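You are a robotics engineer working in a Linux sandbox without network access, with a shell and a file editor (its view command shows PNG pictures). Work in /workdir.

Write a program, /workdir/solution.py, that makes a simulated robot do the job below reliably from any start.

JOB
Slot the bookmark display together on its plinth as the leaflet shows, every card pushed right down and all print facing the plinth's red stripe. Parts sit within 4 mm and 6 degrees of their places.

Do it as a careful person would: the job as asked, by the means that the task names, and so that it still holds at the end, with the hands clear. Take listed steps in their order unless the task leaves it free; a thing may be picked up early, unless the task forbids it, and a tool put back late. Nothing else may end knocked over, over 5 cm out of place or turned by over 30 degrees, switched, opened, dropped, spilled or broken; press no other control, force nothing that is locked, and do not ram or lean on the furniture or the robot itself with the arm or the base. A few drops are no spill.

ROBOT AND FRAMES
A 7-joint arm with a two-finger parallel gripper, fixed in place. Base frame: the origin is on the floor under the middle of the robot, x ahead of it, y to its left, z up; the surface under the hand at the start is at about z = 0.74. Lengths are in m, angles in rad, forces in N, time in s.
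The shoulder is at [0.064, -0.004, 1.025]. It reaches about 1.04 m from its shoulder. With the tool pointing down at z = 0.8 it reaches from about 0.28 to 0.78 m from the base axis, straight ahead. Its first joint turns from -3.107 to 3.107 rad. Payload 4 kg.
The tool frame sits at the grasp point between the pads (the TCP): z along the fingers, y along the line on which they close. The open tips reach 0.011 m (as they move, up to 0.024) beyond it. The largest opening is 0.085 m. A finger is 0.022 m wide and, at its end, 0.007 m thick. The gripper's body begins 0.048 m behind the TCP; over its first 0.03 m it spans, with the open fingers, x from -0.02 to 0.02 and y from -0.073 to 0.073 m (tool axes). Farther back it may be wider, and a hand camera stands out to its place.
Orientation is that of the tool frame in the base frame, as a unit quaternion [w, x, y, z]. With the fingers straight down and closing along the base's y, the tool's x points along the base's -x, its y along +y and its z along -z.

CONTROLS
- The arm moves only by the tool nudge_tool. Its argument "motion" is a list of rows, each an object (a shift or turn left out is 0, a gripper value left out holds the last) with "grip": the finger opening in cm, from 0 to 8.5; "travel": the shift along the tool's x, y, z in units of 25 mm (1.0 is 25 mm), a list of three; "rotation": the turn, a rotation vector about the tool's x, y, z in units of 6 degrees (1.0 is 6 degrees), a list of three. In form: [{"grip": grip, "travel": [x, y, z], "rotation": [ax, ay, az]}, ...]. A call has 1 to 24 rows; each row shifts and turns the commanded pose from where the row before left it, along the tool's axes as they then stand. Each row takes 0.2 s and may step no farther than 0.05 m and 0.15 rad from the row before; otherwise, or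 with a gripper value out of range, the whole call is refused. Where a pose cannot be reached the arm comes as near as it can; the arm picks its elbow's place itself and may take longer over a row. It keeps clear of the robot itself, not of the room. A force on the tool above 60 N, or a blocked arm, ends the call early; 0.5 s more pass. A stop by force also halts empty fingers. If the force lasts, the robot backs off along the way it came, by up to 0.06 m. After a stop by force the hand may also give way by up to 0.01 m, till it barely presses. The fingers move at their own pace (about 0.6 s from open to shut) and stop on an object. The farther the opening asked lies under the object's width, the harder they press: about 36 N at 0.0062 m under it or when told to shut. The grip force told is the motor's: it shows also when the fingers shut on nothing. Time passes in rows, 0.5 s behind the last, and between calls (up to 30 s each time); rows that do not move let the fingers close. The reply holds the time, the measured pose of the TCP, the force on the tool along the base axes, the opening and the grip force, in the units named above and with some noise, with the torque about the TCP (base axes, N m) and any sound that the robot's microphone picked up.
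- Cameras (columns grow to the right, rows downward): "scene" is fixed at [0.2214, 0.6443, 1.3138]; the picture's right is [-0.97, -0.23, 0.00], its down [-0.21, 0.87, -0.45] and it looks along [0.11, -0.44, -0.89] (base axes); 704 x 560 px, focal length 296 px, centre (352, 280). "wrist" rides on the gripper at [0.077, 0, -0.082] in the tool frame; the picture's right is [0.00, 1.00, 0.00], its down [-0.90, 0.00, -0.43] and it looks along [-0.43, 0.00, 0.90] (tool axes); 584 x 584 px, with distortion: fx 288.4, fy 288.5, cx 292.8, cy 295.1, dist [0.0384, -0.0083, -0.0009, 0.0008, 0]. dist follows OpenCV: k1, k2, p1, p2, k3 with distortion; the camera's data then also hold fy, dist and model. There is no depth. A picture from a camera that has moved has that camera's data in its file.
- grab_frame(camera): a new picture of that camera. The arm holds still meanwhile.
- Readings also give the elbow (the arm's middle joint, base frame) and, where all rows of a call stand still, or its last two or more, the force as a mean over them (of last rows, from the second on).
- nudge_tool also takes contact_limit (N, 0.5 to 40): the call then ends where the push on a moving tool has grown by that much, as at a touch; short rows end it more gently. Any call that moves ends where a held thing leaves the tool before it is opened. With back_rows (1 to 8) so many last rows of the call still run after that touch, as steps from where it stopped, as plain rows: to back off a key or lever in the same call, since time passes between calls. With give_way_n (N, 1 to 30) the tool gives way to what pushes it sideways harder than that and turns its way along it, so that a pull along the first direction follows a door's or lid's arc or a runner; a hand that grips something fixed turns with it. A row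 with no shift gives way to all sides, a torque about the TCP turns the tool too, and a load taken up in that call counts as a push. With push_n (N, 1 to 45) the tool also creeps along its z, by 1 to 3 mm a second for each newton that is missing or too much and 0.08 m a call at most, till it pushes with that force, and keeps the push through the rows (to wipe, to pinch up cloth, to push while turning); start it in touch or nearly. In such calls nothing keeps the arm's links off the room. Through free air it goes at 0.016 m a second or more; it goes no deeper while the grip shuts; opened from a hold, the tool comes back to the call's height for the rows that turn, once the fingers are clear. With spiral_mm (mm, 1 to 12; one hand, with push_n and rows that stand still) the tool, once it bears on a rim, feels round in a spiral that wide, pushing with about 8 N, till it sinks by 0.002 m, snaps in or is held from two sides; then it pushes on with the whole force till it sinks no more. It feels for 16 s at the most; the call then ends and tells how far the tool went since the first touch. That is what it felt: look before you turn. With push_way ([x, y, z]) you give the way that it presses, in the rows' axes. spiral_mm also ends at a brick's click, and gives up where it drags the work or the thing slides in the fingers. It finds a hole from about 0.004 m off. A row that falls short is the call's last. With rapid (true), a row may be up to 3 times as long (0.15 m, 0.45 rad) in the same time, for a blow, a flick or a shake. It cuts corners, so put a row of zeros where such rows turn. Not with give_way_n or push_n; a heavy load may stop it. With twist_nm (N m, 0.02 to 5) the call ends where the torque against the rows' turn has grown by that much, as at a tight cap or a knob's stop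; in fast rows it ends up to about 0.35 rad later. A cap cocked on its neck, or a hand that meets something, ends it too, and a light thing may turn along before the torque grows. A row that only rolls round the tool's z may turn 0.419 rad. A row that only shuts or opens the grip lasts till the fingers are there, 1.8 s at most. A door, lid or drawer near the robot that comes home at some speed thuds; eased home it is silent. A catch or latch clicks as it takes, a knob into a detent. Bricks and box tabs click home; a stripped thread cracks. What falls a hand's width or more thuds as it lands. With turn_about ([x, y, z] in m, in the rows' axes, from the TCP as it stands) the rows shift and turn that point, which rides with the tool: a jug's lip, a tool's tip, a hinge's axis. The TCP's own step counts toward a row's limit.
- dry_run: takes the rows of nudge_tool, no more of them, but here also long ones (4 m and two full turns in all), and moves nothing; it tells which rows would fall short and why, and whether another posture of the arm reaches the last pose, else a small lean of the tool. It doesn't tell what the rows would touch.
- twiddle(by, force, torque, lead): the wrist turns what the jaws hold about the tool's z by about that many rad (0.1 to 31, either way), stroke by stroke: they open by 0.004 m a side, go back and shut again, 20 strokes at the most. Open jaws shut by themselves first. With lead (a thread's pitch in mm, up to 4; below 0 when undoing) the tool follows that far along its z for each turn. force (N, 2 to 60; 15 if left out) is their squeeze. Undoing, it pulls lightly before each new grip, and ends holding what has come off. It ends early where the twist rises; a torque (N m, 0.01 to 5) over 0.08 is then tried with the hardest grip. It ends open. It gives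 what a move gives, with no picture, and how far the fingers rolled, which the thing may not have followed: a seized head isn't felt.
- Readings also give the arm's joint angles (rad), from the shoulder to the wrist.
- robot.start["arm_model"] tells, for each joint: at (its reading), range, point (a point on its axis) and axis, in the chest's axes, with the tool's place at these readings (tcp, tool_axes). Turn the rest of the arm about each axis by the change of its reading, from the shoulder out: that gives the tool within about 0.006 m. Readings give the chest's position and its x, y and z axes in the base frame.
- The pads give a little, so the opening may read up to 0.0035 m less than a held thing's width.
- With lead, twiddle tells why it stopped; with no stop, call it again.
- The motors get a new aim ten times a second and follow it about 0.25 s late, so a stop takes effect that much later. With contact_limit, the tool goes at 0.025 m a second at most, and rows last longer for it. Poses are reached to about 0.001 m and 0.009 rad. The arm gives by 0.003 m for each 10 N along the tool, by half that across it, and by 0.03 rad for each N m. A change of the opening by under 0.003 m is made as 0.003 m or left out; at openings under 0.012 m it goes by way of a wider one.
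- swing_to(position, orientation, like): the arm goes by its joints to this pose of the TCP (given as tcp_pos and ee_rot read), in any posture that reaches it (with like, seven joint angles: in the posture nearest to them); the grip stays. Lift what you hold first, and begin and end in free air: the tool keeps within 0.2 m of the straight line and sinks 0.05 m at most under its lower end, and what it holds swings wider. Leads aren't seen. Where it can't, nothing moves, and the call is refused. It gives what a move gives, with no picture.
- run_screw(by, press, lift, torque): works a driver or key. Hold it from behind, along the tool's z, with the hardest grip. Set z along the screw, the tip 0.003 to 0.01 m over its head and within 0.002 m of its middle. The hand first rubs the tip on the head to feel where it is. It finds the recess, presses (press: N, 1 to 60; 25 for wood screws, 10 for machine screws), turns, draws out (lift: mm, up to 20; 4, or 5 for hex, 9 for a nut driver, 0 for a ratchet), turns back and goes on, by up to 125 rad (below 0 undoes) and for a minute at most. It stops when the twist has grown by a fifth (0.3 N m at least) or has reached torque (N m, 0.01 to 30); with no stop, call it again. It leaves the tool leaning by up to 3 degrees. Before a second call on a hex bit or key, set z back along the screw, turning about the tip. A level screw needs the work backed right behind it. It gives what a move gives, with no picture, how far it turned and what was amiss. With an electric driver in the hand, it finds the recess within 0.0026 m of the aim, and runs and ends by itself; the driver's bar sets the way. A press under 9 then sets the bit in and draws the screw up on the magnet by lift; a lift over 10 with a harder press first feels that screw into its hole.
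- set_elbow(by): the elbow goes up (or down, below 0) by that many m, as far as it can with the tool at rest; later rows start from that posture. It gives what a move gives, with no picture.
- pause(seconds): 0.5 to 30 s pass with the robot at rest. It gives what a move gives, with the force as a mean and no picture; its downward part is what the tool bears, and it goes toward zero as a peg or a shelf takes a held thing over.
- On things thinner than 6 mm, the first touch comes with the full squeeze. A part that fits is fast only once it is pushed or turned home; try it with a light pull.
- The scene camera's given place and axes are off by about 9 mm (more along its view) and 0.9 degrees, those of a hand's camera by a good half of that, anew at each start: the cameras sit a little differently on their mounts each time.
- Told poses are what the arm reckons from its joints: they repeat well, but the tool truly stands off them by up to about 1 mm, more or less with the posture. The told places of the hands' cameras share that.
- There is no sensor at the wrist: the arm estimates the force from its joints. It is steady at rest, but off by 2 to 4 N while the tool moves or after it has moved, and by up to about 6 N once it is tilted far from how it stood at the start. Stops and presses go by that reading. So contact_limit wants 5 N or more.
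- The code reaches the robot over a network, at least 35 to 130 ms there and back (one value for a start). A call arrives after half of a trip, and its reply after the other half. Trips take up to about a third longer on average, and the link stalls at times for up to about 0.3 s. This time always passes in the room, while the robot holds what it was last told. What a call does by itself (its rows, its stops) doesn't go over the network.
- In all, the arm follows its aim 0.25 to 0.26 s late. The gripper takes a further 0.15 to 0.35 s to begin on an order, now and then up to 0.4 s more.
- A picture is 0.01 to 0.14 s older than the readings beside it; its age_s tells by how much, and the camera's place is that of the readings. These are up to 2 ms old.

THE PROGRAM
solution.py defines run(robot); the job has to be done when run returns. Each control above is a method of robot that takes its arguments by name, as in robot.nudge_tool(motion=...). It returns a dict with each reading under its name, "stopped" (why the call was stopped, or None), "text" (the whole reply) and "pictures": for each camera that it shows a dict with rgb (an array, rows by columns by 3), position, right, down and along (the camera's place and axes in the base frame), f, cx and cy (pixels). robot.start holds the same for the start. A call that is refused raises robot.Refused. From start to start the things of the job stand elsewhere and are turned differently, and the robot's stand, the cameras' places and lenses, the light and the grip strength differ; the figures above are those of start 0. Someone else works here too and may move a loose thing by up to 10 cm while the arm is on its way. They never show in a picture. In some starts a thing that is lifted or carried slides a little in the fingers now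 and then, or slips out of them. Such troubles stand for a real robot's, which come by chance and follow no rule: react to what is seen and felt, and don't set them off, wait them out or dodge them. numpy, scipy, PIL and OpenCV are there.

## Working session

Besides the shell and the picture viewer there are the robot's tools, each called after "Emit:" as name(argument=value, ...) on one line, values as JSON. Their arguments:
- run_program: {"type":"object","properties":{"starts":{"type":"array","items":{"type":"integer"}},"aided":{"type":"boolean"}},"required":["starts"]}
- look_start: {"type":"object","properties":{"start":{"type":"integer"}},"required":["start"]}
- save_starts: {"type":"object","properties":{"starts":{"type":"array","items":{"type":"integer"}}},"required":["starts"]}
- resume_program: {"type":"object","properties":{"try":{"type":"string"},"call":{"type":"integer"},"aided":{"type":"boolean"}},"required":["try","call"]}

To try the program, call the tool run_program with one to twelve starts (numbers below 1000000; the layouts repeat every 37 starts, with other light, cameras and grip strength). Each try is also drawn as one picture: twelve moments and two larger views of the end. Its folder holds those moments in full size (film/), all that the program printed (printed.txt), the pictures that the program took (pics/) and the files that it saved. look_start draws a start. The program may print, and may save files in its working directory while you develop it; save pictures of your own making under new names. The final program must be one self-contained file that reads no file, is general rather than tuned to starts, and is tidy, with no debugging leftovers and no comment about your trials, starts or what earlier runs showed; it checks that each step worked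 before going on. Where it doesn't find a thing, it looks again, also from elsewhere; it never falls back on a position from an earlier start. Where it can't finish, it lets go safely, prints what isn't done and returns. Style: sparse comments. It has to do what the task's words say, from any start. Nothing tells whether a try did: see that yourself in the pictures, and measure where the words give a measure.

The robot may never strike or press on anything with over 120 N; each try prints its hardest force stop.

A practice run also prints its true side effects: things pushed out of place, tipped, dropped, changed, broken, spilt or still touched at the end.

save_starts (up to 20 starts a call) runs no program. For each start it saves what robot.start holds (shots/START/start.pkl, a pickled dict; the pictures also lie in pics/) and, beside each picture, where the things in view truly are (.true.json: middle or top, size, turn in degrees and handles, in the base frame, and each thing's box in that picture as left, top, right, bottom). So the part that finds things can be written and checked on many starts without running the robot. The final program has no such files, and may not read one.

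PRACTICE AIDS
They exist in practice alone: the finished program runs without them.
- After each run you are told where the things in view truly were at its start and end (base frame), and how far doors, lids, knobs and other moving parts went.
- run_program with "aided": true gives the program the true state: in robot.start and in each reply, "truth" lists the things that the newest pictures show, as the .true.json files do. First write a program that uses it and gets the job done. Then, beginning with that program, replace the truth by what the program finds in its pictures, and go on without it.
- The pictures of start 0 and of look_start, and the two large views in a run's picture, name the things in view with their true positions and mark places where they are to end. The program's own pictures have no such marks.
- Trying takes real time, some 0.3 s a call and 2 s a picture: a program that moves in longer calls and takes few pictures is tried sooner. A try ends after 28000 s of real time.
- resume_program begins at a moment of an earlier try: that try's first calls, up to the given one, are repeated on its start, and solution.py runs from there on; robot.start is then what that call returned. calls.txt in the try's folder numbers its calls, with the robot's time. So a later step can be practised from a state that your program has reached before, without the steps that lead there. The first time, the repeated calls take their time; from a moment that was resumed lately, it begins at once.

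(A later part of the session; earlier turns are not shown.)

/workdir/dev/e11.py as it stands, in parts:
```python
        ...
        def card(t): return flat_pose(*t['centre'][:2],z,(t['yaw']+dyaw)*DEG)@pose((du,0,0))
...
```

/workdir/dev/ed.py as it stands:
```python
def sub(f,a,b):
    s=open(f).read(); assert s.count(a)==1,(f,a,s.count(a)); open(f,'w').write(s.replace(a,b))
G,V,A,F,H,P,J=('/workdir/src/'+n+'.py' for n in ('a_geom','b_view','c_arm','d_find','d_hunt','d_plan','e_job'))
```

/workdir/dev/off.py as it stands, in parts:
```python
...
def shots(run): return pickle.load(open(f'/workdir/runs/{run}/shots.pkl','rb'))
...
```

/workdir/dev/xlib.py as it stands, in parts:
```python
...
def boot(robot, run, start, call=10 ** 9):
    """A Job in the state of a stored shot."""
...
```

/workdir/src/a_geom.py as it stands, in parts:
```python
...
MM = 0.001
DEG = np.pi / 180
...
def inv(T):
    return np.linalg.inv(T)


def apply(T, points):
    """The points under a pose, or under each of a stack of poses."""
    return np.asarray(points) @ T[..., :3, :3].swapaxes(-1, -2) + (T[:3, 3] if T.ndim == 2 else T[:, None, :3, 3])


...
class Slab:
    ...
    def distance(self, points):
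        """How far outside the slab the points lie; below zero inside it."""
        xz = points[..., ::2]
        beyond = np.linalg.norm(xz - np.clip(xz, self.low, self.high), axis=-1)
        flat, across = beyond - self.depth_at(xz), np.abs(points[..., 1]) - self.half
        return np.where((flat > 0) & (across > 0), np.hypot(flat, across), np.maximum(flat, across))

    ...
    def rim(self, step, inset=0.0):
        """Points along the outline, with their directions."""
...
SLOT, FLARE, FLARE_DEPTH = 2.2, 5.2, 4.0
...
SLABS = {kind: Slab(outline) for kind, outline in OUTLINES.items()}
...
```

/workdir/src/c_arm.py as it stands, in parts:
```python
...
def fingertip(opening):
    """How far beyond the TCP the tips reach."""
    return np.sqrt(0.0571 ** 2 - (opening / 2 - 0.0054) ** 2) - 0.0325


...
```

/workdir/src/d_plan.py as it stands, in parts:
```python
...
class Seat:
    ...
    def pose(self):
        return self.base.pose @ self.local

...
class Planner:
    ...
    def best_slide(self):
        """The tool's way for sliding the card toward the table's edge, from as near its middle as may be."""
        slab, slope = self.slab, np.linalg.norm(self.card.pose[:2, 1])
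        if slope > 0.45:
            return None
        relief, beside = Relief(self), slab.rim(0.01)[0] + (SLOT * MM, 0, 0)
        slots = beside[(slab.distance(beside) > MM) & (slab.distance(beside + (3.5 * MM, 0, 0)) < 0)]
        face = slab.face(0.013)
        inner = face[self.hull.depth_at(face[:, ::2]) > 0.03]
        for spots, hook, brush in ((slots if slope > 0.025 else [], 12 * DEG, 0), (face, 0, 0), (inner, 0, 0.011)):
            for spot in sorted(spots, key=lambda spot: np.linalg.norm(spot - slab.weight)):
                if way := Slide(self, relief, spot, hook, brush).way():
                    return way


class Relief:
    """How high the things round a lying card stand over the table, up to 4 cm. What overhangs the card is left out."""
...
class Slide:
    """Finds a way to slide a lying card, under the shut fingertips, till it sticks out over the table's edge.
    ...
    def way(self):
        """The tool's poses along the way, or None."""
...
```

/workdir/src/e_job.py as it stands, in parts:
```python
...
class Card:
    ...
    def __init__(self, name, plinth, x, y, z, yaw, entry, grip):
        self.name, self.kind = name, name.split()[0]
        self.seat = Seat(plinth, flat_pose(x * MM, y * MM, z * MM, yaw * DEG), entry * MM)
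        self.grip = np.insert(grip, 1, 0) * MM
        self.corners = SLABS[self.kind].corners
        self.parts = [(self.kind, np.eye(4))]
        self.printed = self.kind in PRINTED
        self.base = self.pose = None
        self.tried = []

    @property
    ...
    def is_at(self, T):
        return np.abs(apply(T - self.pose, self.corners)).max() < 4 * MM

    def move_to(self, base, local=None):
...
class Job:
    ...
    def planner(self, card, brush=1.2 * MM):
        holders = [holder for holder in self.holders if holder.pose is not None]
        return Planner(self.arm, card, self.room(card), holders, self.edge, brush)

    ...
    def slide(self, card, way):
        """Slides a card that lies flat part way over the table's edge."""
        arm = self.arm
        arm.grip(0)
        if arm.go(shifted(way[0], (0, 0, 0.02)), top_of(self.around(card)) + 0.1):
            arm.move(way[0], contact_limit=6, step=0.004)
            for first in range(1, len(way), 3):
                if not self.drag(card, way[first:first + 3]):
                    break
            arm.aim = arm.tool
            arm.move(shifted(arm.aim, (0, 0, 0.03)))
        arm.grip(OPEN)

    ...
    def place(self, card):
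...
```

View /workdir/v/m.png

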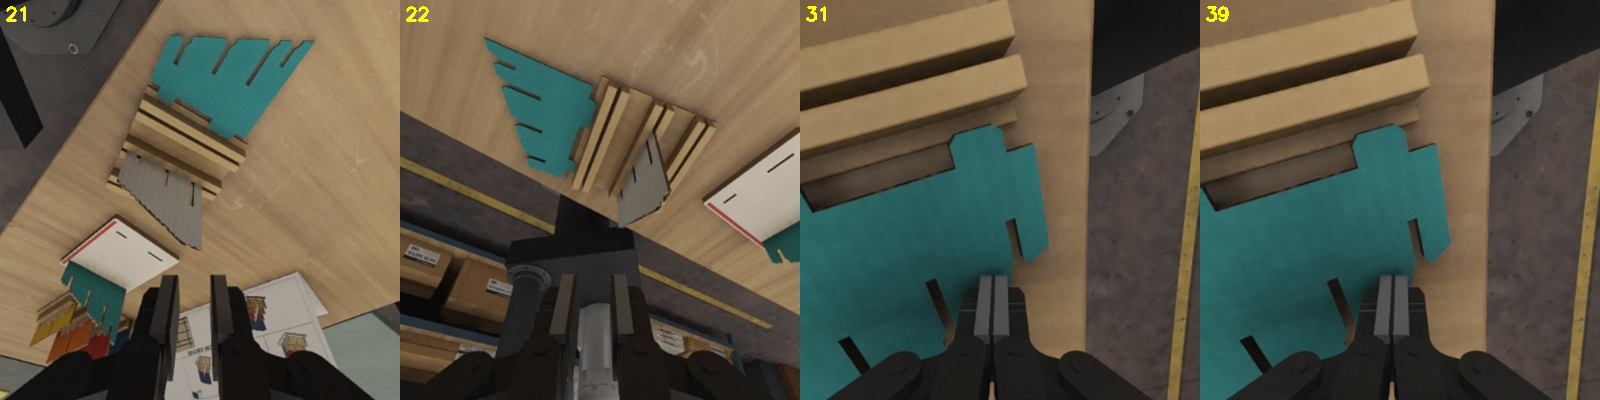

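```bash
cd /workdir && sed -n 30,60p dev/xlib.py; cat > dev/sl4.py <<'E'

# practice only: tries several ways of sliding the lying card
def run(robot):
    r = '101_start22'; job = boot(robot, r, 22); card = job.cards[1]; card.move_to(None)
    S = pickle.load(open(f'/workdir/runs/{r}/shots.pkl', 'rb'))
    T0 = [s['last'] for s in S if s.get('last') is not None][0]
    def true(): return [(t['centre'], t['yaw']) for t in robot.grab_frame(camera='wrist')['truth'] if t['name'].startswith('side') and t['centre'][2] < 0.79]
    slab = SLABS['side']; beside = slab.rim(0.01)[0] + (SLOT * MM, 0, 0)
    slots = beside[(slab.distance(beside) > MM) & (slab.distance(beside + (3.5 * MM, 0, 0)) < 0)]
    print('slots', (slots[:, ::2] * 1000).round().tolist(), 'weight', slab.weight * 1000)
    for spot, hook in ((slab.weight, 0), (np.array([-9, 0, 45]) * MM, 12 * DEG), (np.array([29, 0, 55]) * MM, 12 * DEG), (np.array([29, 0, 75]) * MM, 20 * DEG)):
        card.pose = T0; P = job.planner(card); way = Slide(P, Relief(P), spot, hook, 0).way()
        print(spot * 1000, round(hook, 2), way and [(apply(inv(T0) @ T, (0, 0, 0.024))[::2] * 1000).round().tolist() for T in way[:5]])
        if not way: continue
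        job.slide(card, way[:4]); t = true(); print(t)
        if t and np.linalg.norm(np.subtract(t[0][0][:2], (0.068, 0.475))) > 0.006: break
    pickle.dump(SHOTS, open('shots.pkl', 'wb'))
E
./mk dev/xlib.py dev/sl4.py
```

```text
def truth(job, kind):
    job.arm.look()
    ts = [t for t in LAST['truth'] if t['name'].startswith(kind)]
    log("   ", kind, [(t['centre'], t['yaw'], t.get('tilt')) for t in ts], 'tcp', job.arm.reading['tcp_pos'], 'F', job.arm.reading['wrist_force'])
    return ts[0] if ts else None
```

Emit:
resume_program(try="101_start22", call=82, aided=true)

```text
start 22: the program ran to its end; ended at 262 s after 29 calls; force stops 0; side effects: none; picture: runs/102_start22/film.png
truly, at the start (base frame, m): display plinth middle [0.385, 0.293, 0.746], turned -49.0 degrees; yellow tier card middle [0.545, 0.126, 0.781], turned -51.0 degrees; orange tier card middle [0.582, 0.156, 0.793], turned -51.0 degrees; red tier card middle [0.619, 0.187, 0.804], turned -51.0 degrees; header card middle [0.656, 0.217, 0.818], turned -51.0 degrees; side card middle [0.232, 0.381, 0.809], turned -31.0 degrees; side card middle [0.139, 0.438, 0.809], turned -31.0 degrees; divider card middle [0.18, 0.401, 0.813], turned -31.0 degrees; grooved card holder middle [0.185, 0.409, 0.753], turned 59.0 degrees
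truly, at the end (base frame, m): display plinth middle [0.385, 0.293, 0.746], turned -49.0 degrees; yellow tier card middle [0.545, 0.126, 0.781], turned -51.0 degrees; orange tier card middle [0.582, 0.156, 0.793], turned -51.0 degrees; red tier card middle [0.619, 0.187, 0.804], turned -51.0 degrees; header card middle [0.656, 0.217, 0.818], turned -51.0 degrees; side card middle [0.426, 0.246, 0.804], turned -49.0 degrees; side card middle [0.039, 0.478, 0.742], turned 134.0 degrees; divider card middle [0.18, 0.401, 0.813], turned -31.0 degrees; grooved card holder middle [0.185, 0.41, 0.753], turned 59.0 degrees
slots [[49.0, 87.0], [49.0, 96.0], [29.0, 55.0], [29.0, 65.0], [29.0, 75.0], [29.0, 85.0], [-9.0, 45.0], [-9.0, 55.0], [-9.0, 64.0], [-48.0, 32.0], [-48.0, 43.0]] weight [10.6  0.  36.1]
[10.6  0.  36.1] 0 [[11.0, 36.0], [3.0, 48.0], [-5.0, 60.0], [-13.0, 73.0], [-23.0, 75.0]]
  slide side card 2 calls 0-8 17s base None 
[([0.064, 0.477, 0.744], 177.0)]
[-9.  0. 45.] 0.21 [[-18.0, 36.0], [-26.0, 48.0], [-34.0, 61.0]]
  slide side card 2 calls 9-18 15s base None 
[([0.064, 0.477, 0.744], 177.0)]
[29.  0. 55.] 0.21 [[26.0, 67.0], [18.0, 79.0], [10.0, 91.0]]
  slide side card 2 calls 19-28 16s base None 
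[([0.039, 0.478, 0.742], 134.0)]
```

```bash
cd /workdir && python3 - <<'E'
exec(open('dev/ed.py').read())
sub(P,'''        """The tool's way for sliding the card toward the table's edge, from as near its middle as may be."""
        slab, slope = self.slab, np.linalg.norm(self.card.pose[:2, 1])
''','''        """The tool's way for sliding the card toward the table's edge, from as near its middle as may be.

        After a slide that left the card where it was, the next one is of another kind and from another spot."""
        card, slab = self.card, self.slab
        slope = np.linalg.norm(card.pose[:2, 1])
''')
sub(P,'''        for spots, hook, brush in ((slots if slope > 0.025 else [], 12 * DEG, 0), (face, 0, 0), (inner, 0, 0.011)):
            for spot in sorted(spots, key=lambda spot: np.linalg.norm(spot - slab.weight)):
                if way := Slide(self, relief, spot, hook, brush).way():
                    return way
''','''        kinds = [(slots if slope > 0.025 else [], 12 * DEG, 0), (face, 0, 0), (inner, 0, 0.011)]
        in_vain = [tips for lying, tips in card.slides if card.is_at(lying)]
        first = len(in_vain) % 2
        for spots, hook, brush in kinds[first:] + kinds[:first]:
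            for spot in sorted(spots, key=lambda spot: np.linalg.norm(spot - slab.weight)):
                fresh = all(np.linalg.norm(apply(card.pose, spot) - tips) > 0.022 for tips in in_vain)
                if fresh and (way := Slide(self, relief, spot, hook, brush).way()):
                    return way
''')
sub(J,"        self.tried = []\n","        self.tried, self.slides = [], []\n")
sub(J,'''part way over the table's edge."""
        arm = self.arm
''','''part way over the table's edge."""
        arm = self.arm
        card.slides.append((card.pose, apply(way[0], (0, 0, fingertip(0)))))
''')
E
echo '"101_start22"' > dev/from.json; cat > dev/res5.py <<'E'

def run(robot):
    r = '101_start22'; job = boot(robot, r, 22); card = job.cards[1]; card.move_to(None)
    card.pose = [s['last'] for s in pickle.load(open(f'/workdir/runs/{r}/shots.pkl', 'rb')) if s.get('last') is not None][0]
    try: job.place(card); print('placed')
    except Unfinished as why: print('Not done:', why)
    finally: pickle.dump(SHOTS, open('shots.pkl', 'wb'))
E
./mk dev/xlib.py dev/res5.py
```

```text
(no output)
```

Emit:
resume_program(try="101_start22", call=82, aided=true)

```text
start 22: the program ran to its end; ended at 637 s after 145 calls; force stops 0; side effects: none; picture: runs/103_start22/film.png
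truly, at the start (base frame, m): display plinth middle [0.385, 0.293, 0.746], turned -49.0 degrees; yellow tier card middle [0.545, 0.126, 0.781], turned -51.0 degrees; orange tier card middle [0.582, 0.156, 0.793], turned -51.0 degrees; red tier card middle [0.619, 0.187, 0.804], turned -51.0 degrees; header card middle [0.656, 0.217, 0.818], turned -51.0 degrees; side card middle [0.232, 0.381, 0.809], turned -31.0 degrees; side card middle [0.139, 0.438, 0.809], turned -31.0 degrees; divider card middle [0.18, 0.401, 0.813], turned -31.0 degrees; grooved card holder middle [0.185, 0.409, 0.753], turned 59.0 degrees
truly, at the end (base frame, m): display plinth middle [0.385, 0.293, 0.746], turned -49.0 degrees; yellow tier card middle [0.545, 0.126, 0.781], turned -51.0 degrees; orange tier card middle [0.582, 0.156, 0.793], turned -51.0 degrees; red tier card middle [0.619, 0.187, 0.804], turned -51.0 degrees; header card middle [0.656, 0.217, 0.818], turned -51.0 degrees; side card middle [0.425, 0.246, 0.804], turned -49.0 degrees; side card middle [0.344, 0.339, 0.804], turned -49.0 degrees; divider card middle [0.18, 0.4, 0.813], turned -31.0 degrees; grooved card holder middle [0.6, 0.171, 0.753], turned -51.0 degrees; grooved card holder middle [0.185, 0.409, 0.753], turned 59.0 degrees; bookmark display leaflet middle [0.621, 0.509, 0.873], turned -57.0 degrees
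  plan none 2s
  slide side card 2 calls 14-22 42s base None 
  plan none 2s
  slide side card 2 calls 41-49 44s base None 
  plan none 2s
  slide side card 2 calls 68-80 48s base None 
  plan cost 3.9 open 0.03 pitch 42 at [-34.2  -9.2  58.6] 2s
  stand side card 2 calls 105-117 27s base 1 
placed
```

```bash
cd /workdir && cat src/*.py > solution.py && cp solution.py dev/final_104.py && python3 -m py_compile solution.py && grep -n "open(\|pickle\|truth\|print(" solution.py; wc -l solution.py
```

```text
1758:        print(f"Not done: {why}. Still to slot in: {', '.join(card.name for card in to_do)}.")
1759 solution.py
```

Emit:
run_program(starts=[90,91,92,93,94,95,96,97,98,99,100,101])

```text
start 90: the program ran to its end; ended at 715 s after 351 calls; force stops 0; side effects: none; picture: runs/104_start90/film.png
truly, at the start (base frame, m): display plinth middle [0.427, 0.398, 0.746], turned -34.0 degrees; yellow tier card middle [0.498, 0.204, 0.781], turned -66.0 degrees; orange tier card middle [0.542, 0.223, 0.793], turned -66.0 degrees; red tier card middle [0.586, 0.242, 0.804], turned -66.0 degrees; header card middle [0.63, 0.262, 0.818], turned -66.0 degrees; side card middle [0.261, 0.555, 0.809], turned -35.0 degrees; side card middle [0.171, 0.618, 0.809], turned -35.0 degrees; divider card middle [0.211, 0.578, 0.813], turned -35.0 degrees; grooved card holder middle [0.564, 0.233, 0.753], turned -66.0 degrees; bookmark display leaflet middle [0.623, 0.513, 0.873], turned -47.0 degrees; grooved card holder middle [0.216, 0.586, 0.753], turned 55.0 degrees
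truly, at the end (base frame, m): display plinth middle [0.426, 0.396, 0.746], turned -35.0 degrees; yellow tier card middle [0.399, 0.357, 0.787], turned -35.0 degrees; orange tier card middle [0.421, 0.389, 0.799], turned -35.0 degrees; red tier card middle [0.442, 0.42, 0.81], turned -35.0 degrees; header card middle [0.454, 0.437, 0.88], turned -35.0 degrees; side card middle [0.477, 0.361, 0.804], turned -35.0 degrees; side card middle [0.375, 0.432, 0.804], turned -35.0 degrees; divider card middle [0.42, 0.387, 0.819], turned -35.0 degrees; bookmark display leaflet middle [0.623, 0.513, 0.873], turned -47.0 degrees; grooved card holder middle [0.574, 0.236, 0.753], turned -74.0 degrees; grooved card holder middle [0.22, 0.587, 0.753], turned 53.0 degrees

start 91: the program ran to its end; ended at 361 s after 193 calls; force stops 0; side effects: none; picture: runs/104_start91/film.png
truly, at the start (base frame, m): display plinth middle [0.429, 0.392, 0.746], turned -137.0 degrees; yellow tier card middle [0.514, 0.226, 0.781], turned -56.0 degrees; orange tier card middle [0.554, 0.253, 0.793], turned -56.0 degrees; red tier card middle [0.594, 0.279, 0.804], turned -56.0 degrees; header card middle [0.633, 0.306, 0.818], turned -56.0 degrees; side card middle [0.299, 0.549, 0.809], turned -39.0 degrees; side card middle [0.213, 0.618, 0.809], turned -39.0 degrees; divider card middle [0.249, 0.576, 0.813], turned -39.0 degrees; grooved card holder middle [0.256, 0.584, 0.753], turned 51.0 degrees
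truly, at the end (base frame, m): display plinth middle [0.429, 0.392, 0.746], turned -137.0 degrees; yellow tier card middle [0.396, 0.426, 0.787], turned -136.0 degrees; orange tier card middle [0.423, 0.398, 0.799], turned -136.0 degrees; red tier card middle [0.449, 0.37, 0.81], turned -137.0 degrees; header card middle [0.463, 0.356, 0.88], turned -136.0 degrees; side card middle [0.384, 0.349, 0.804], turned -137.0 degrees; side card middle [0.474, 0.434, 0.804], turned -137.0 degrees; divider card middle [0.422, 0.399, 0.819], turned -136.0 degrees; bookmark display leaflet middle [0.587, 0.603, 0.873], turned -53.0 degrees; grooved card holder middle [0.256, 0.584, 0.753], turned 52.0 degrees; grooved card holder middle [0.574, 0.266, 0.753], turned -56.0 degrees

start 92: the program ran to its end; ended at 352 s after 196 calls; force stops 0; side effects: none; picture: runs/104_start92/film.png
truly, at the start (base frame, m): display plinth middle [0.344, 0.482, 0.746], turned -143.0 degrees; yellow tier card middle [0.406, 0.283, 0.781], turned -43.0 degrees; orange tier card middle [0.439, 0.319, 0.793], turned -43.0 degrees; red tier card middle [0.471, 0.354, 0.804], turned -43.0 degrees; header card middle [0.504, 0.389, 0.818], turned -43.0 degrees; side card middle [0.241, 0.609, 0.809], turned -67.0 degrees; side card middle [0.198, 0.71, 0.809], turned -67.0 degrees; divider card middle [0.21, 0.656, 0.813], turned -67.0 degrees; grooved card holder middle [0.219, 0.66, 0.753], turned 23.0 degrees; grooved card holder middle [0.455, 0.336, 0.753], turned -43.0 degrees
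truly, at the end (base frame, m): display plinth middle [0.343, 0.481, 0.746], turned -143.0 degrees; yellow tier card middle [0.314, 0.518, 0.787], turned -143.0 degrees; orange tier card middle [0.338, 0.487, 0.799], turned -143.0 degrees; red tier card middle [0.361, 0.457, 0.81], turned -143.0 degrees; header card middle [0.373, 0.441, 0.88], turned -143.0 degrees; side card middle [0.294, 0.443, 0.804], turned -143.0 degrees; side card middle [0.392, 0.518, 0.804], turned -143.0 degrees; divider card middle [0.337, 0.488, 0.819], turned -143.0 degrees; grooved card holder middle [0.22, 0.659, 0.753], turned 24.0 degrees; grooved card holder middle [0.455, 0.336, 0.753], turned -43.0 degrees; bookmark display leaflet middle [0.579, 0.672, 0.873], turned -29.0 degrees

start 93: the program ran to its end; ended at 374 s after 201 calls; force stops 0; side effects: none; picture: runs/104_start93/film.png
truly, at the start (base frame, m): display plinth middle [0.293, 0.464, 0.746], turned -131.0 degrees; yellow tier card middle [0.469, 0.339, 0.781], turned -35.0 degrees; orange tier card middle [0.497, 0.378, 0.793], turned -35.0 degrees; red tier card middle [0.524, 0.418, 0.804], turned -35.0 degrees; header card middle [0.551, 0.457, 0.818], turned -35.0 degrees; side card middle [0.273, 0.655, 0.809], turned -51.0 degrees; side card middle [0.204, 0.741, 0.809], turned -51.0 degrees; divider card middle [0.23, 0.692, 0.813], turned -51.0 degrees; grooved card holder middle [0.51, 0.398, 0.753], turned -35.0 degrees
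truly, at the end (base frame, m): display plinth middle [0.288, 0.462, 0.746], turned -132.0 degrees; yellow tier card middle [0.252, 0.495, 0.787], turned -132.0 degrees; orange tier card middle [0.28, 0.468, 0.799], turned -132.0 degrees; red tier card middle [0.308, 0.443, 0.81], turned -132.0 degrees; header card middle [0.324, 0.43, 0.88], turned -132.0 degrees; side card middle [0.246, 0.417, 0.804], turned -132.0 degrees; side card middle [0.329, 0.508, 0.804], turned -132.0 degrees; divider card middle [0.28, 0.469, 0.819], turned -132.0 degrees; grooved card holder middle [0.238, 0.699, 0.753], turned 38.0 degrees; grooved card holder middle [0.511, 0.399, 0.753], turned -36.0 degrees; bookmark display leaflet middle [0.486, 0.793, 0.873], turned -33.0 degrees

start 94: the program ran to its end; ended at 323 s after 191 calls; force stops 0; side effects: none; picture: runs/104_start94/film.png
truly, at the start (base frame, m): display plinth middle [0.298, 0.393, 0.746], turned -43.0 degrees; yellow tier card middle [0.463, 0.213, 0.781], turned -52.0 degrees; orange tier card middle [0.501, 0.242, 0.793], turned -52.0 degrees; red tier card middle [0.539, 0.272, 0.804], turned -52.0 degrees; header card middle [0.577, 0.301, 0.818], turned -52.0 degrees; side card middle [0.164, 0.443, 0.809], turned -45.0 degrees; side card middle [0.086, 0.521, 0.809], turned -45.0 degrees; divider card middle [0.118, 0.475, 0.813], turned -45.0 degrees; grooved card holder middle [0.125, 0.482, 0.753], turned 45.0 degrees
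truly, at the end (base frame, m): display plinth middle [0.297, 0.392, 0.746], turned -42.0 degrees; yellow tier card middle [0.264, 0.355, 0.787], turned -42.0 degrees; orange tier card middle [0.291, 0.384, 0.799], turned -42.0 degrees; red tier card middle [0.316, 0.412, 0.81], turned -42.0 degrees; header card middle [0.33, 0.427, 0.88], turned -42.0 degrees; side card middle [0.343, 0.349, 0.804], turned -42.0 degrees; side card middle [0.251, 0.433, 0.804], turned -42.0 degrees; divider card middle [0.29, 0.383, 0.819], turned -42.0 degrees; grooved card holder middle [0.126, 0.481, 0.753], turned 45.0 degrees; grooved card holder middle [0.52, 0.257, 0.753], turned -52.0 degrees; bookmark display leaflet middle [0.496, 0.662, 0.873], turned -56.0 degrees

start 95: the program ran to its end; ended at 568 s after 276 calls; force stops 0; side effects: none; picture: runs/104_start95/film.png
truly, at the start (base frame, m): display plinth middle [0.46, 0.324, 0.746], turned 73.0 degrees; yellow tier card middle [0.493, 0.083, 0.781], turned -72.0 degrees; orange tier card middle [0.538, 0.098, 0.793], turned -72.0 degrees; red tier card middle [0.584, 0.113, 0.804], turned -72.0 degrees; header card middle [0.629, 0.128, 0.818], turned -72.0 degrees; side card middle [0.289, 0.407, 0.809], turned -50.0 degrees; side card middle [0.218, 0.491, 0.809], turned -50.0 degrees; divider card middle [0.246, 0.442, 0.813], turned -50.0 degrees; grooved card holder middle [0.561, 0.106, 0.753], turned -72.0 degrees; bookmark display leaflet middle [0.655, 0.476, 0.873], turned -49.0 degrees; grooved card holder middle [0.254, 0.449, 0.753], turned 40.0 degrees
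truly, at the end (base frame, m): display plinth middle [0.465, 0.323, 0.746], turned 75.0 degrees; yellow tier card middle [0.512, 0.311, 0.787], turned 75.0 degrees; orange tier card middle [0.474, 0.321, 0.799], turned 75.0 degrees; red tier card middle [0.437, 0.331, 0.81], turned 75.0 degrees; header card middle [0.418, 0.336, 0.88], turned 75.0 degrees; side card middle [0.481, 0.383, 0.804], turned 75.0 degrees; side card middle [0.449, 0.264, 0.804], turned 75.0 degrees; divider card middle [0.475, 0.321, 0.819], turned 75.0 degrees; bookmark display leaflet middle [0.655, 0.476, 0.873], turned -49.0 degrees; grooved card holder middle [0.562, 0.107, 0.753], turned -71.0 degrees; grooved card holder middle [0.255, 0.447, 0.753], turned 40.0 degrees

start 96: the program ran to its end; ended at 351 s after 192 calls; force stops 0; side effects: none; picture: runs/104_start96/film.png
truly, at the start (base frame, m): display plinth middle [0.385, 0.293, 0.746], turned -49.0 degrees; yellow tier card middle [0.545, 0.126, 0.781], turned -51.0 degrees; orange tier card middle [0.582, 0.156, 0.793], turned -51.0 degrees; red tier card middle [0.619, 0.187, 0.804], turned -51.0 degrees; header card middle [0.656, 0.217, 0.818], turned -51.0 degrees; side card middle [0.232, 0.381, 0.809], turned -31.0 degrees; side card middle [0.139, 0.438, 0.809], turned -31.0 degrees; divider card middle [0.18, 0.401, 0.813], turned -31.0 degrees; grooved card holder middle [0.186, 0.409, 0.753], turned 59.0 degrees; bookmark display leaflet middle [0.621, 0.509, 0.873], turned -57.0 degrees; grooved card holder middle [0.6, 0.171, 0.753], turned -51.0 degrees
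truly, at the end (base frame, m): display plinth middle [0.385, 0.292, 0.746], turned -48.0 degrees; yellow tier card middle [0.349, 0.26, 0.787], turned -48.0 degrees; orange tier card middle [0.378, 0.286, 0.799], turned -48.0 degrees; red tier card middle [0.406, 0.311, 0.81], turned -48.0 degrees; header card middle [0.422, 0.324, 0.88], turned -48.0 degrees; side card middle [0.426, 0.246, 0.804], turned -48.0 degrees; side card middle [0.343, 0.338, 0.804], turned -48.0 degrees; divider card middle [0.377, 0.285, 0.819], turned -48.0 degrees; grooved card holder middle [0.186, 0.409, 0.753], turned 59.0 degrees; grooved card holder middle [0.6, 0.171, 0.753], turned -50.0 degrees; bookmark display leaflet middle [0.621, 0.509, 0.873], turned -57.0 degrees

start 97: the program ran to its end; ended at 314 s after 191 calls; force stops 0; side effects: none; picture: runs/104_start97/film.png
truly, at the start (base frame, m): display plinth middle [0.39, 0.496, 0.746], turned -43.0 degrees; yellow tier card middle [0.449, 0.224, 0.781], turned -67.0 degrees; orange tier card middle [0.493, 0.243, 0.793], turned -67.0 degrees; red tier card middle [0.538, 0.262, 0.804], turned -67.0 degrees; header card middle [0.582, 0.281, 0.818], turned -67.0 degrees; side card middle [0.268, 0.558, 0.809], turned -43.0 degrees; side card middle [0.188, 0.633, 0.809], turned -43.0 degrees; divider card middle [0.221, 0.588, 0.813], turned -43.0 degrees; grooved card holder middle [0.516, 0.252, 0.753], turned -67.0 degrees
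truly, at the end (base frame, m): display plinth middle [0.39, 0.496, 0.746], turned -43.0 degrees; yellow tier card middle [0.358, 0.462, 0.787], turned -43.0 degrees; orange tier card middle [0.384, 0.49, 0.799], turned -43.0 degrees; red tier card middle [0.41, 0.518, 0.81], turned -43.0 degrees; header card middle [0.424, 0.533, 0.88], turned -43.0 degrees; side card middle [0.436, 0.455, 0.804], turned -43.0 degrees; side card middle [0.345, 0.539, 0.804], turned -43.0 degrees; divider card middle [0.383, 0.489, 0.819], turned -43.0 degrees; bookmark display leaflet middle [0.496, 0.661, 0.873], turned -44.0 degrees; grooved card holder middle [0.228, 0.595, 0.753], turned 47.0 degrees; grooved card holder middle [0.515, 0.252, 0.753], turned -67.0 degrees

start 98: the program ran to its end; ended at 355 s after 192 calls; force stops 0; side effects: none; picture: runs/104_start98/film.png
truly, at the start (base frame, m): display plinth middle [0.389, 0.327, 0.746], turned -144.0 degrees; yellow tier card middle [0.481, 0.12, 0.781], turned -72.0 degrees; orange tier card middle [0.527, 0.135, 0.793], turned -72.0 degrees; red tier card middle [0.572, 0.15, 0.804], turned -72.0 degrees; header card middle [0.618, 0.164, 0.818], turned -72.0 degrees; side card middle [0.26, 0.382, 0.809], turned -44.0 degrees; side card middle [0.181, 0.459, 0.809], turned -44.0 degrees; divider card middle [0.213, 0.413, 0.813], turned -44.0 degrees; grooved card holder middle [0.549, 0.142, 0.753], turned -72.0 degrees; bookmark display leaflet middle [0.628, 0.518, 0.873], turned -58.0 degrees
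truly, at the end (base frame, m): display plinth middle [0.389, 0.327, 0.746], turned -144.0 degrees; yellow tier card middle [0.361, 0.365, 0.787], turned -144.0 degrees; orange tier card middle [0.384, 0.333, 0.799], turned -144.0 degrees; red tier card middle [0.406, 0.302, 0.81], turned -144.0 degrees; header card middle [0.418, 0.287, 0.88], turned -143.0 degrees; side card middle [0.339, 0.29, 0.804], turned -144.0 degrees; side card middle [0.439, 0.363, 0.804], turned -144.0 degrees; divider card middle [0.383, 0.334, 0.819], turned -143.0 degrees; grooved card holder middle [0.22, 0.42, 0.753], turned 46.0 degrees; bookmark display leaflet middle [0.628, 0.518, 0.873], turned -58.0 degrees; grooved card holder middle [0.55, 0.143, 0.753], turned -72.0 degrees

start 99: the program ran to its end; ended at 1237 s after 468 calls; force stops 0; side effects: none; picture: runs/104_start99/film.png
truly, at the start (base frame, m): display plinth middle [0.447, 0.286, 0.746], turned 34.0 degrees; yellow tier card middle [0.519, 0.115, 0.781], turned -75.0 degrees; orange tier card middle [0.566, 0.127, 0.793], turned -75.0 degrees; red tier card middle [0.612, 0.139, 0.804], turned -75.0 degrees; header card middle [0.659, 0.152, 0.818], turned -75.0 degrees; side card middle [0.337, 0.5, 0.809], turned -15.0 degrees; side card middle [0.231, 0.529, 0.809], turned -15.0 degrees; divider card middle [0.281, 0.505, 0.813], turned -15.0 degrees; grooved card holder middle [0.284, 0.515, 0.753], turned 75.0 degrees; bookmark display leaflet middle [0.516, 0.589, 0.873], turned -43.0 degrees
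truly, at the end (base frame, m): display plinth middle [0.446, 0.286, 0.746], turned 34.0 degrees; yellow tier card middle [0.519, 0.115, 0.781], turned -75.0 degrees; orange tier card middle [0.566, 0.127, 0.793], turned -75.0 degrees; red tier card middle [0.612, 0.139, 0.804], turned -75.0 degrees; header card middle [0.659, 0.152, 0.818], turned -75.0 degrees; side card middle [0.497, 0.322, 0.804], turned 34.0 degrees; side card middle [0.245, 0.542, 0.771], turned -20.0 degrees; divider card middle [0.294, 0.515, 0.813], turned -20.0 degrees; grooved card holder middle [0.297, 0.524, 0.753], turned 70.0 degrees; bookmark display leaflet middle [0.516, 0.589, 0.873], turned -43.0 degrees
Not done: the side card 2 could not be slotted in. Still to slot in: side card 2, yellow tier, orange tier, red tier, divider, header.

start 100: the program ran to its end; ended at 313 s after 191 calls; force stops 0; side effects: none; picture: runs/104_start100/film.png
truly, at the start (base frame, m): display plinth middle [0.414, 0.369, 0.746], turned -41.0 degrees; yellow tier card middle [0.587, 0.187, 0.781], turned -41.0 degrees; orange tier card middle [0.618, 0.223, 0.793], turned -41.0 degrees; red tier card middle [0.65, 0.26, 0.804], turned -41.0 degrees; header card middle [0.681, 0.296, 0.818], turned -41.0 degrees; side card middle [0.351, 0.559, 0.809], turned -43.0 degrees; side card middle [0.271, 0.635, 0.809], turned -43.0 degrees; divider card middle [0.304, 0.59, 0.813], turned -43.0 degrees
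truly, at the end (base frame, m): display plinth middle [0.414, 0.369, 0.746], turned -41.0 degrees; yellow tier card middle [0.382, 0.333, 0.787], turned -41.0 degrees; orange tier card middle [0.408, 0.362, 0.799], turned -41.0 degrees; red tier card middle [0.432, 0.391, 0.81], turned -41.0 degrees; header card middle [0.446, 0.407, 0.88], turned -41.0 degrees; side card middle [0.461, 0.329, 0.804], turned -41.0 degrees; side card middle [0.367, 0.41, 0.804], turned -41.0 degrees; divider card middle [0.407, 0.361, 0.819], turned -41.0 degrees; grooved card holder middle [0.311, 0.597, 0.753], turned 47.0 degrees; bookmark display leaflet middle [0.594, 0.613, 0.873], turned -45.0 degrees; grooved card holder middle [0.634, 0.242, 0.753], turned -41.0 degrees

start 101: the program ran to its end; ended at 331 s after 205 calls; force stops 0; side effects: none; picture: runs/104_start101/film.png
truly, at the start (base frame, m): display plinth middle [0.487, 0.399, 0.746], turned -34.0 degrees; yellow tier card middle [0.597, 0.24, 0.781], turned -61.0 degrees; orange tier card middle [0.639, 0.264, 0.793], turned -61.0 degrees; red tier card middle [0.681, 0.287, 0.804], turned -61.0 degrees; header card middle [0.723, 0.31, 0.818], turned -61.0 degrees; side card middle [0.333, 0.564, 0.809], turned -18.0 degrees; side card middle [0.228, 0.597, 0.809], turned -18.0 degrees; divider card middle [0.277, 0.571, 0.813], turned -18.0 degrees; grooved card holder middle [0.66, 0.275, 0.753], turned -61.0 degrees
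truly, at the end (base frame, m): display plinth middle [0.488, 0.399, 0.746], turned -34.0 degrees; yellow tier card middle [0.461, 0.358, 0.787], turned -34.0 degrees; orange tier card middle [0.482, 0.39, 0.799], turned -34.0 degrees; red tier card middle [0.503, 0.422, 0.81], turned -34.0 degrees; header card middle [0.515, 0.439, 0.88], turned -34.0 degrees; side card middle [0.539, 0.364, 0.804], turned -34.0 degrees; side card middle [0.436, 0.432, 0.804], turned -34.0 degrees; divider card middle [0.482, 0.389, 0.819], turned -33.0 degrees; grooved card holder middle [0.666, 0.279, 0.753], turned -60.0 degrees; grooved card holder middle [0.281, 0.58, 0.753], turned 73.0 degrees; bookmark display leaflet middle [0.698, 0.61, 0.873], turned -51.0 degrees
```

```bash
cd /workdir && cmp solution.py dev/final_104.py && echo same; ls runs | tail -15; for n in 99 90 95; do echo "== $n"; cat runs/104_start$n/printed.txt; awk '{printf "%s", substr($4,1,1)}' runs/104_start$n/calls.txt | sed 's/\(sg\)\{6,\}/ SEEK /g'; echo; done; ls runs/104_start99; ls runs/104_start99/pics | wc -l; cat dev/film.py
```

```text
same
101_start7
102_start22
103_start22
104_start100
104_start101
104_start90
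104_start91
104_start92
104_start93
104_start94
104_start95
104_start96
104_start97
104_start98
104_start99
== 99
Not done: the side card 2 could not be slotted in. Still to slot in: side card 2, yellow tier, orange tier, red tier, divider, header.
ngsgsngnsngnsngnsgsgsgsgsngngnngngngngnngnngnnnsngnsngngnngngngnnnn SEEK nsngnnnnnnnsnngnnnnnn SEEK nsngnnnnnnnsnngnnnnnnnn SEEK nsngnnnnnnnsnngnnnnnnnn SEEK nsngnnnnnnnsnngnnnnnnnn SEEK nsngnnnnnnnsnngnnnnnnnn SEEK nsngnnnnnnnsnngnnnnnnnn SEEK nsngnnnnnnnsnngnnnnnn SEEK nsngnnnnnnnsnngnnnnnnnn SEEK nsngnnnnnnnsnngnnnnnnnn SEEK nsngnnnnnnnsnngnnnnnnnn SEEK nsngnnnnnnnsnngnnnnnn
== 90
ngnsgsngnsngnsngnsgsgsgsgsngngnngngngnnnn SEEK nsngnnnnnnnsssssnngnnnnnnsngngnngngngnnnn SEEK nsngnnnnnnnsnngnnnnnnnnsngngnngngngngnngnnnsngnsngngnngngngngnngnnnsngnsngngnngngngngnngnnnsngnsngngnngngnnn SEEK nsngnnnnnnnsnngnnnnnnnnsngngnngngngngnngnnnsngnsngngnngngngngnngnnnsngnsngngnngngngngnngnnnsngnsngngnngngngngnngnnnsng
== 95
ngsgsngnsngnsngnsgsgsgsgsngngnngngnngngnngnngnnnsngnsngngnngngnngngnngnnnsngnsngngnngngnngngnngnnnsngnsngngnngngnngngnngnnnsngnsngngnngngnngngnngnnnsngnsngngnngngnnnnnsngnsgsgsgsgsngn SEEK nsngnnnnnnnsnngnnnnnnnnnnsngngnngngngngnngnnnsngnsngngnngngnngngnngnnnsng
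calls.txt
film
film.png
pics
printed.txt
solution.py
248
import sys,glob,json
from PIL import Image, ImageDraw
r=sys.argv[1]; fs=sorted(glob.glob(f'runs/{r}/pics/*_wrist.png')); idx=eval(sys.argv[2]); cols=int(sys.argv[3]); s=int(sys.argv[4])
idx=[i for i in idx if i<len(fs)]
W=Image.new('RGB',(s*cols,s*-(-len(idx)//cols)))
for k,i in enumerate(idx):
    im=Image.open(fs[i]).convert('RGB').resize((s,s),Image.LANCZOS); ImageDraw.Draw(im).text((3,3),f"{i}:{fs[i].split('/')[-1][:3]}",fill=(255,0,255))
    W.paste(im,(k%cols*s,k//cols*s))
W.save('v/m.png'); print(len(fs))
```

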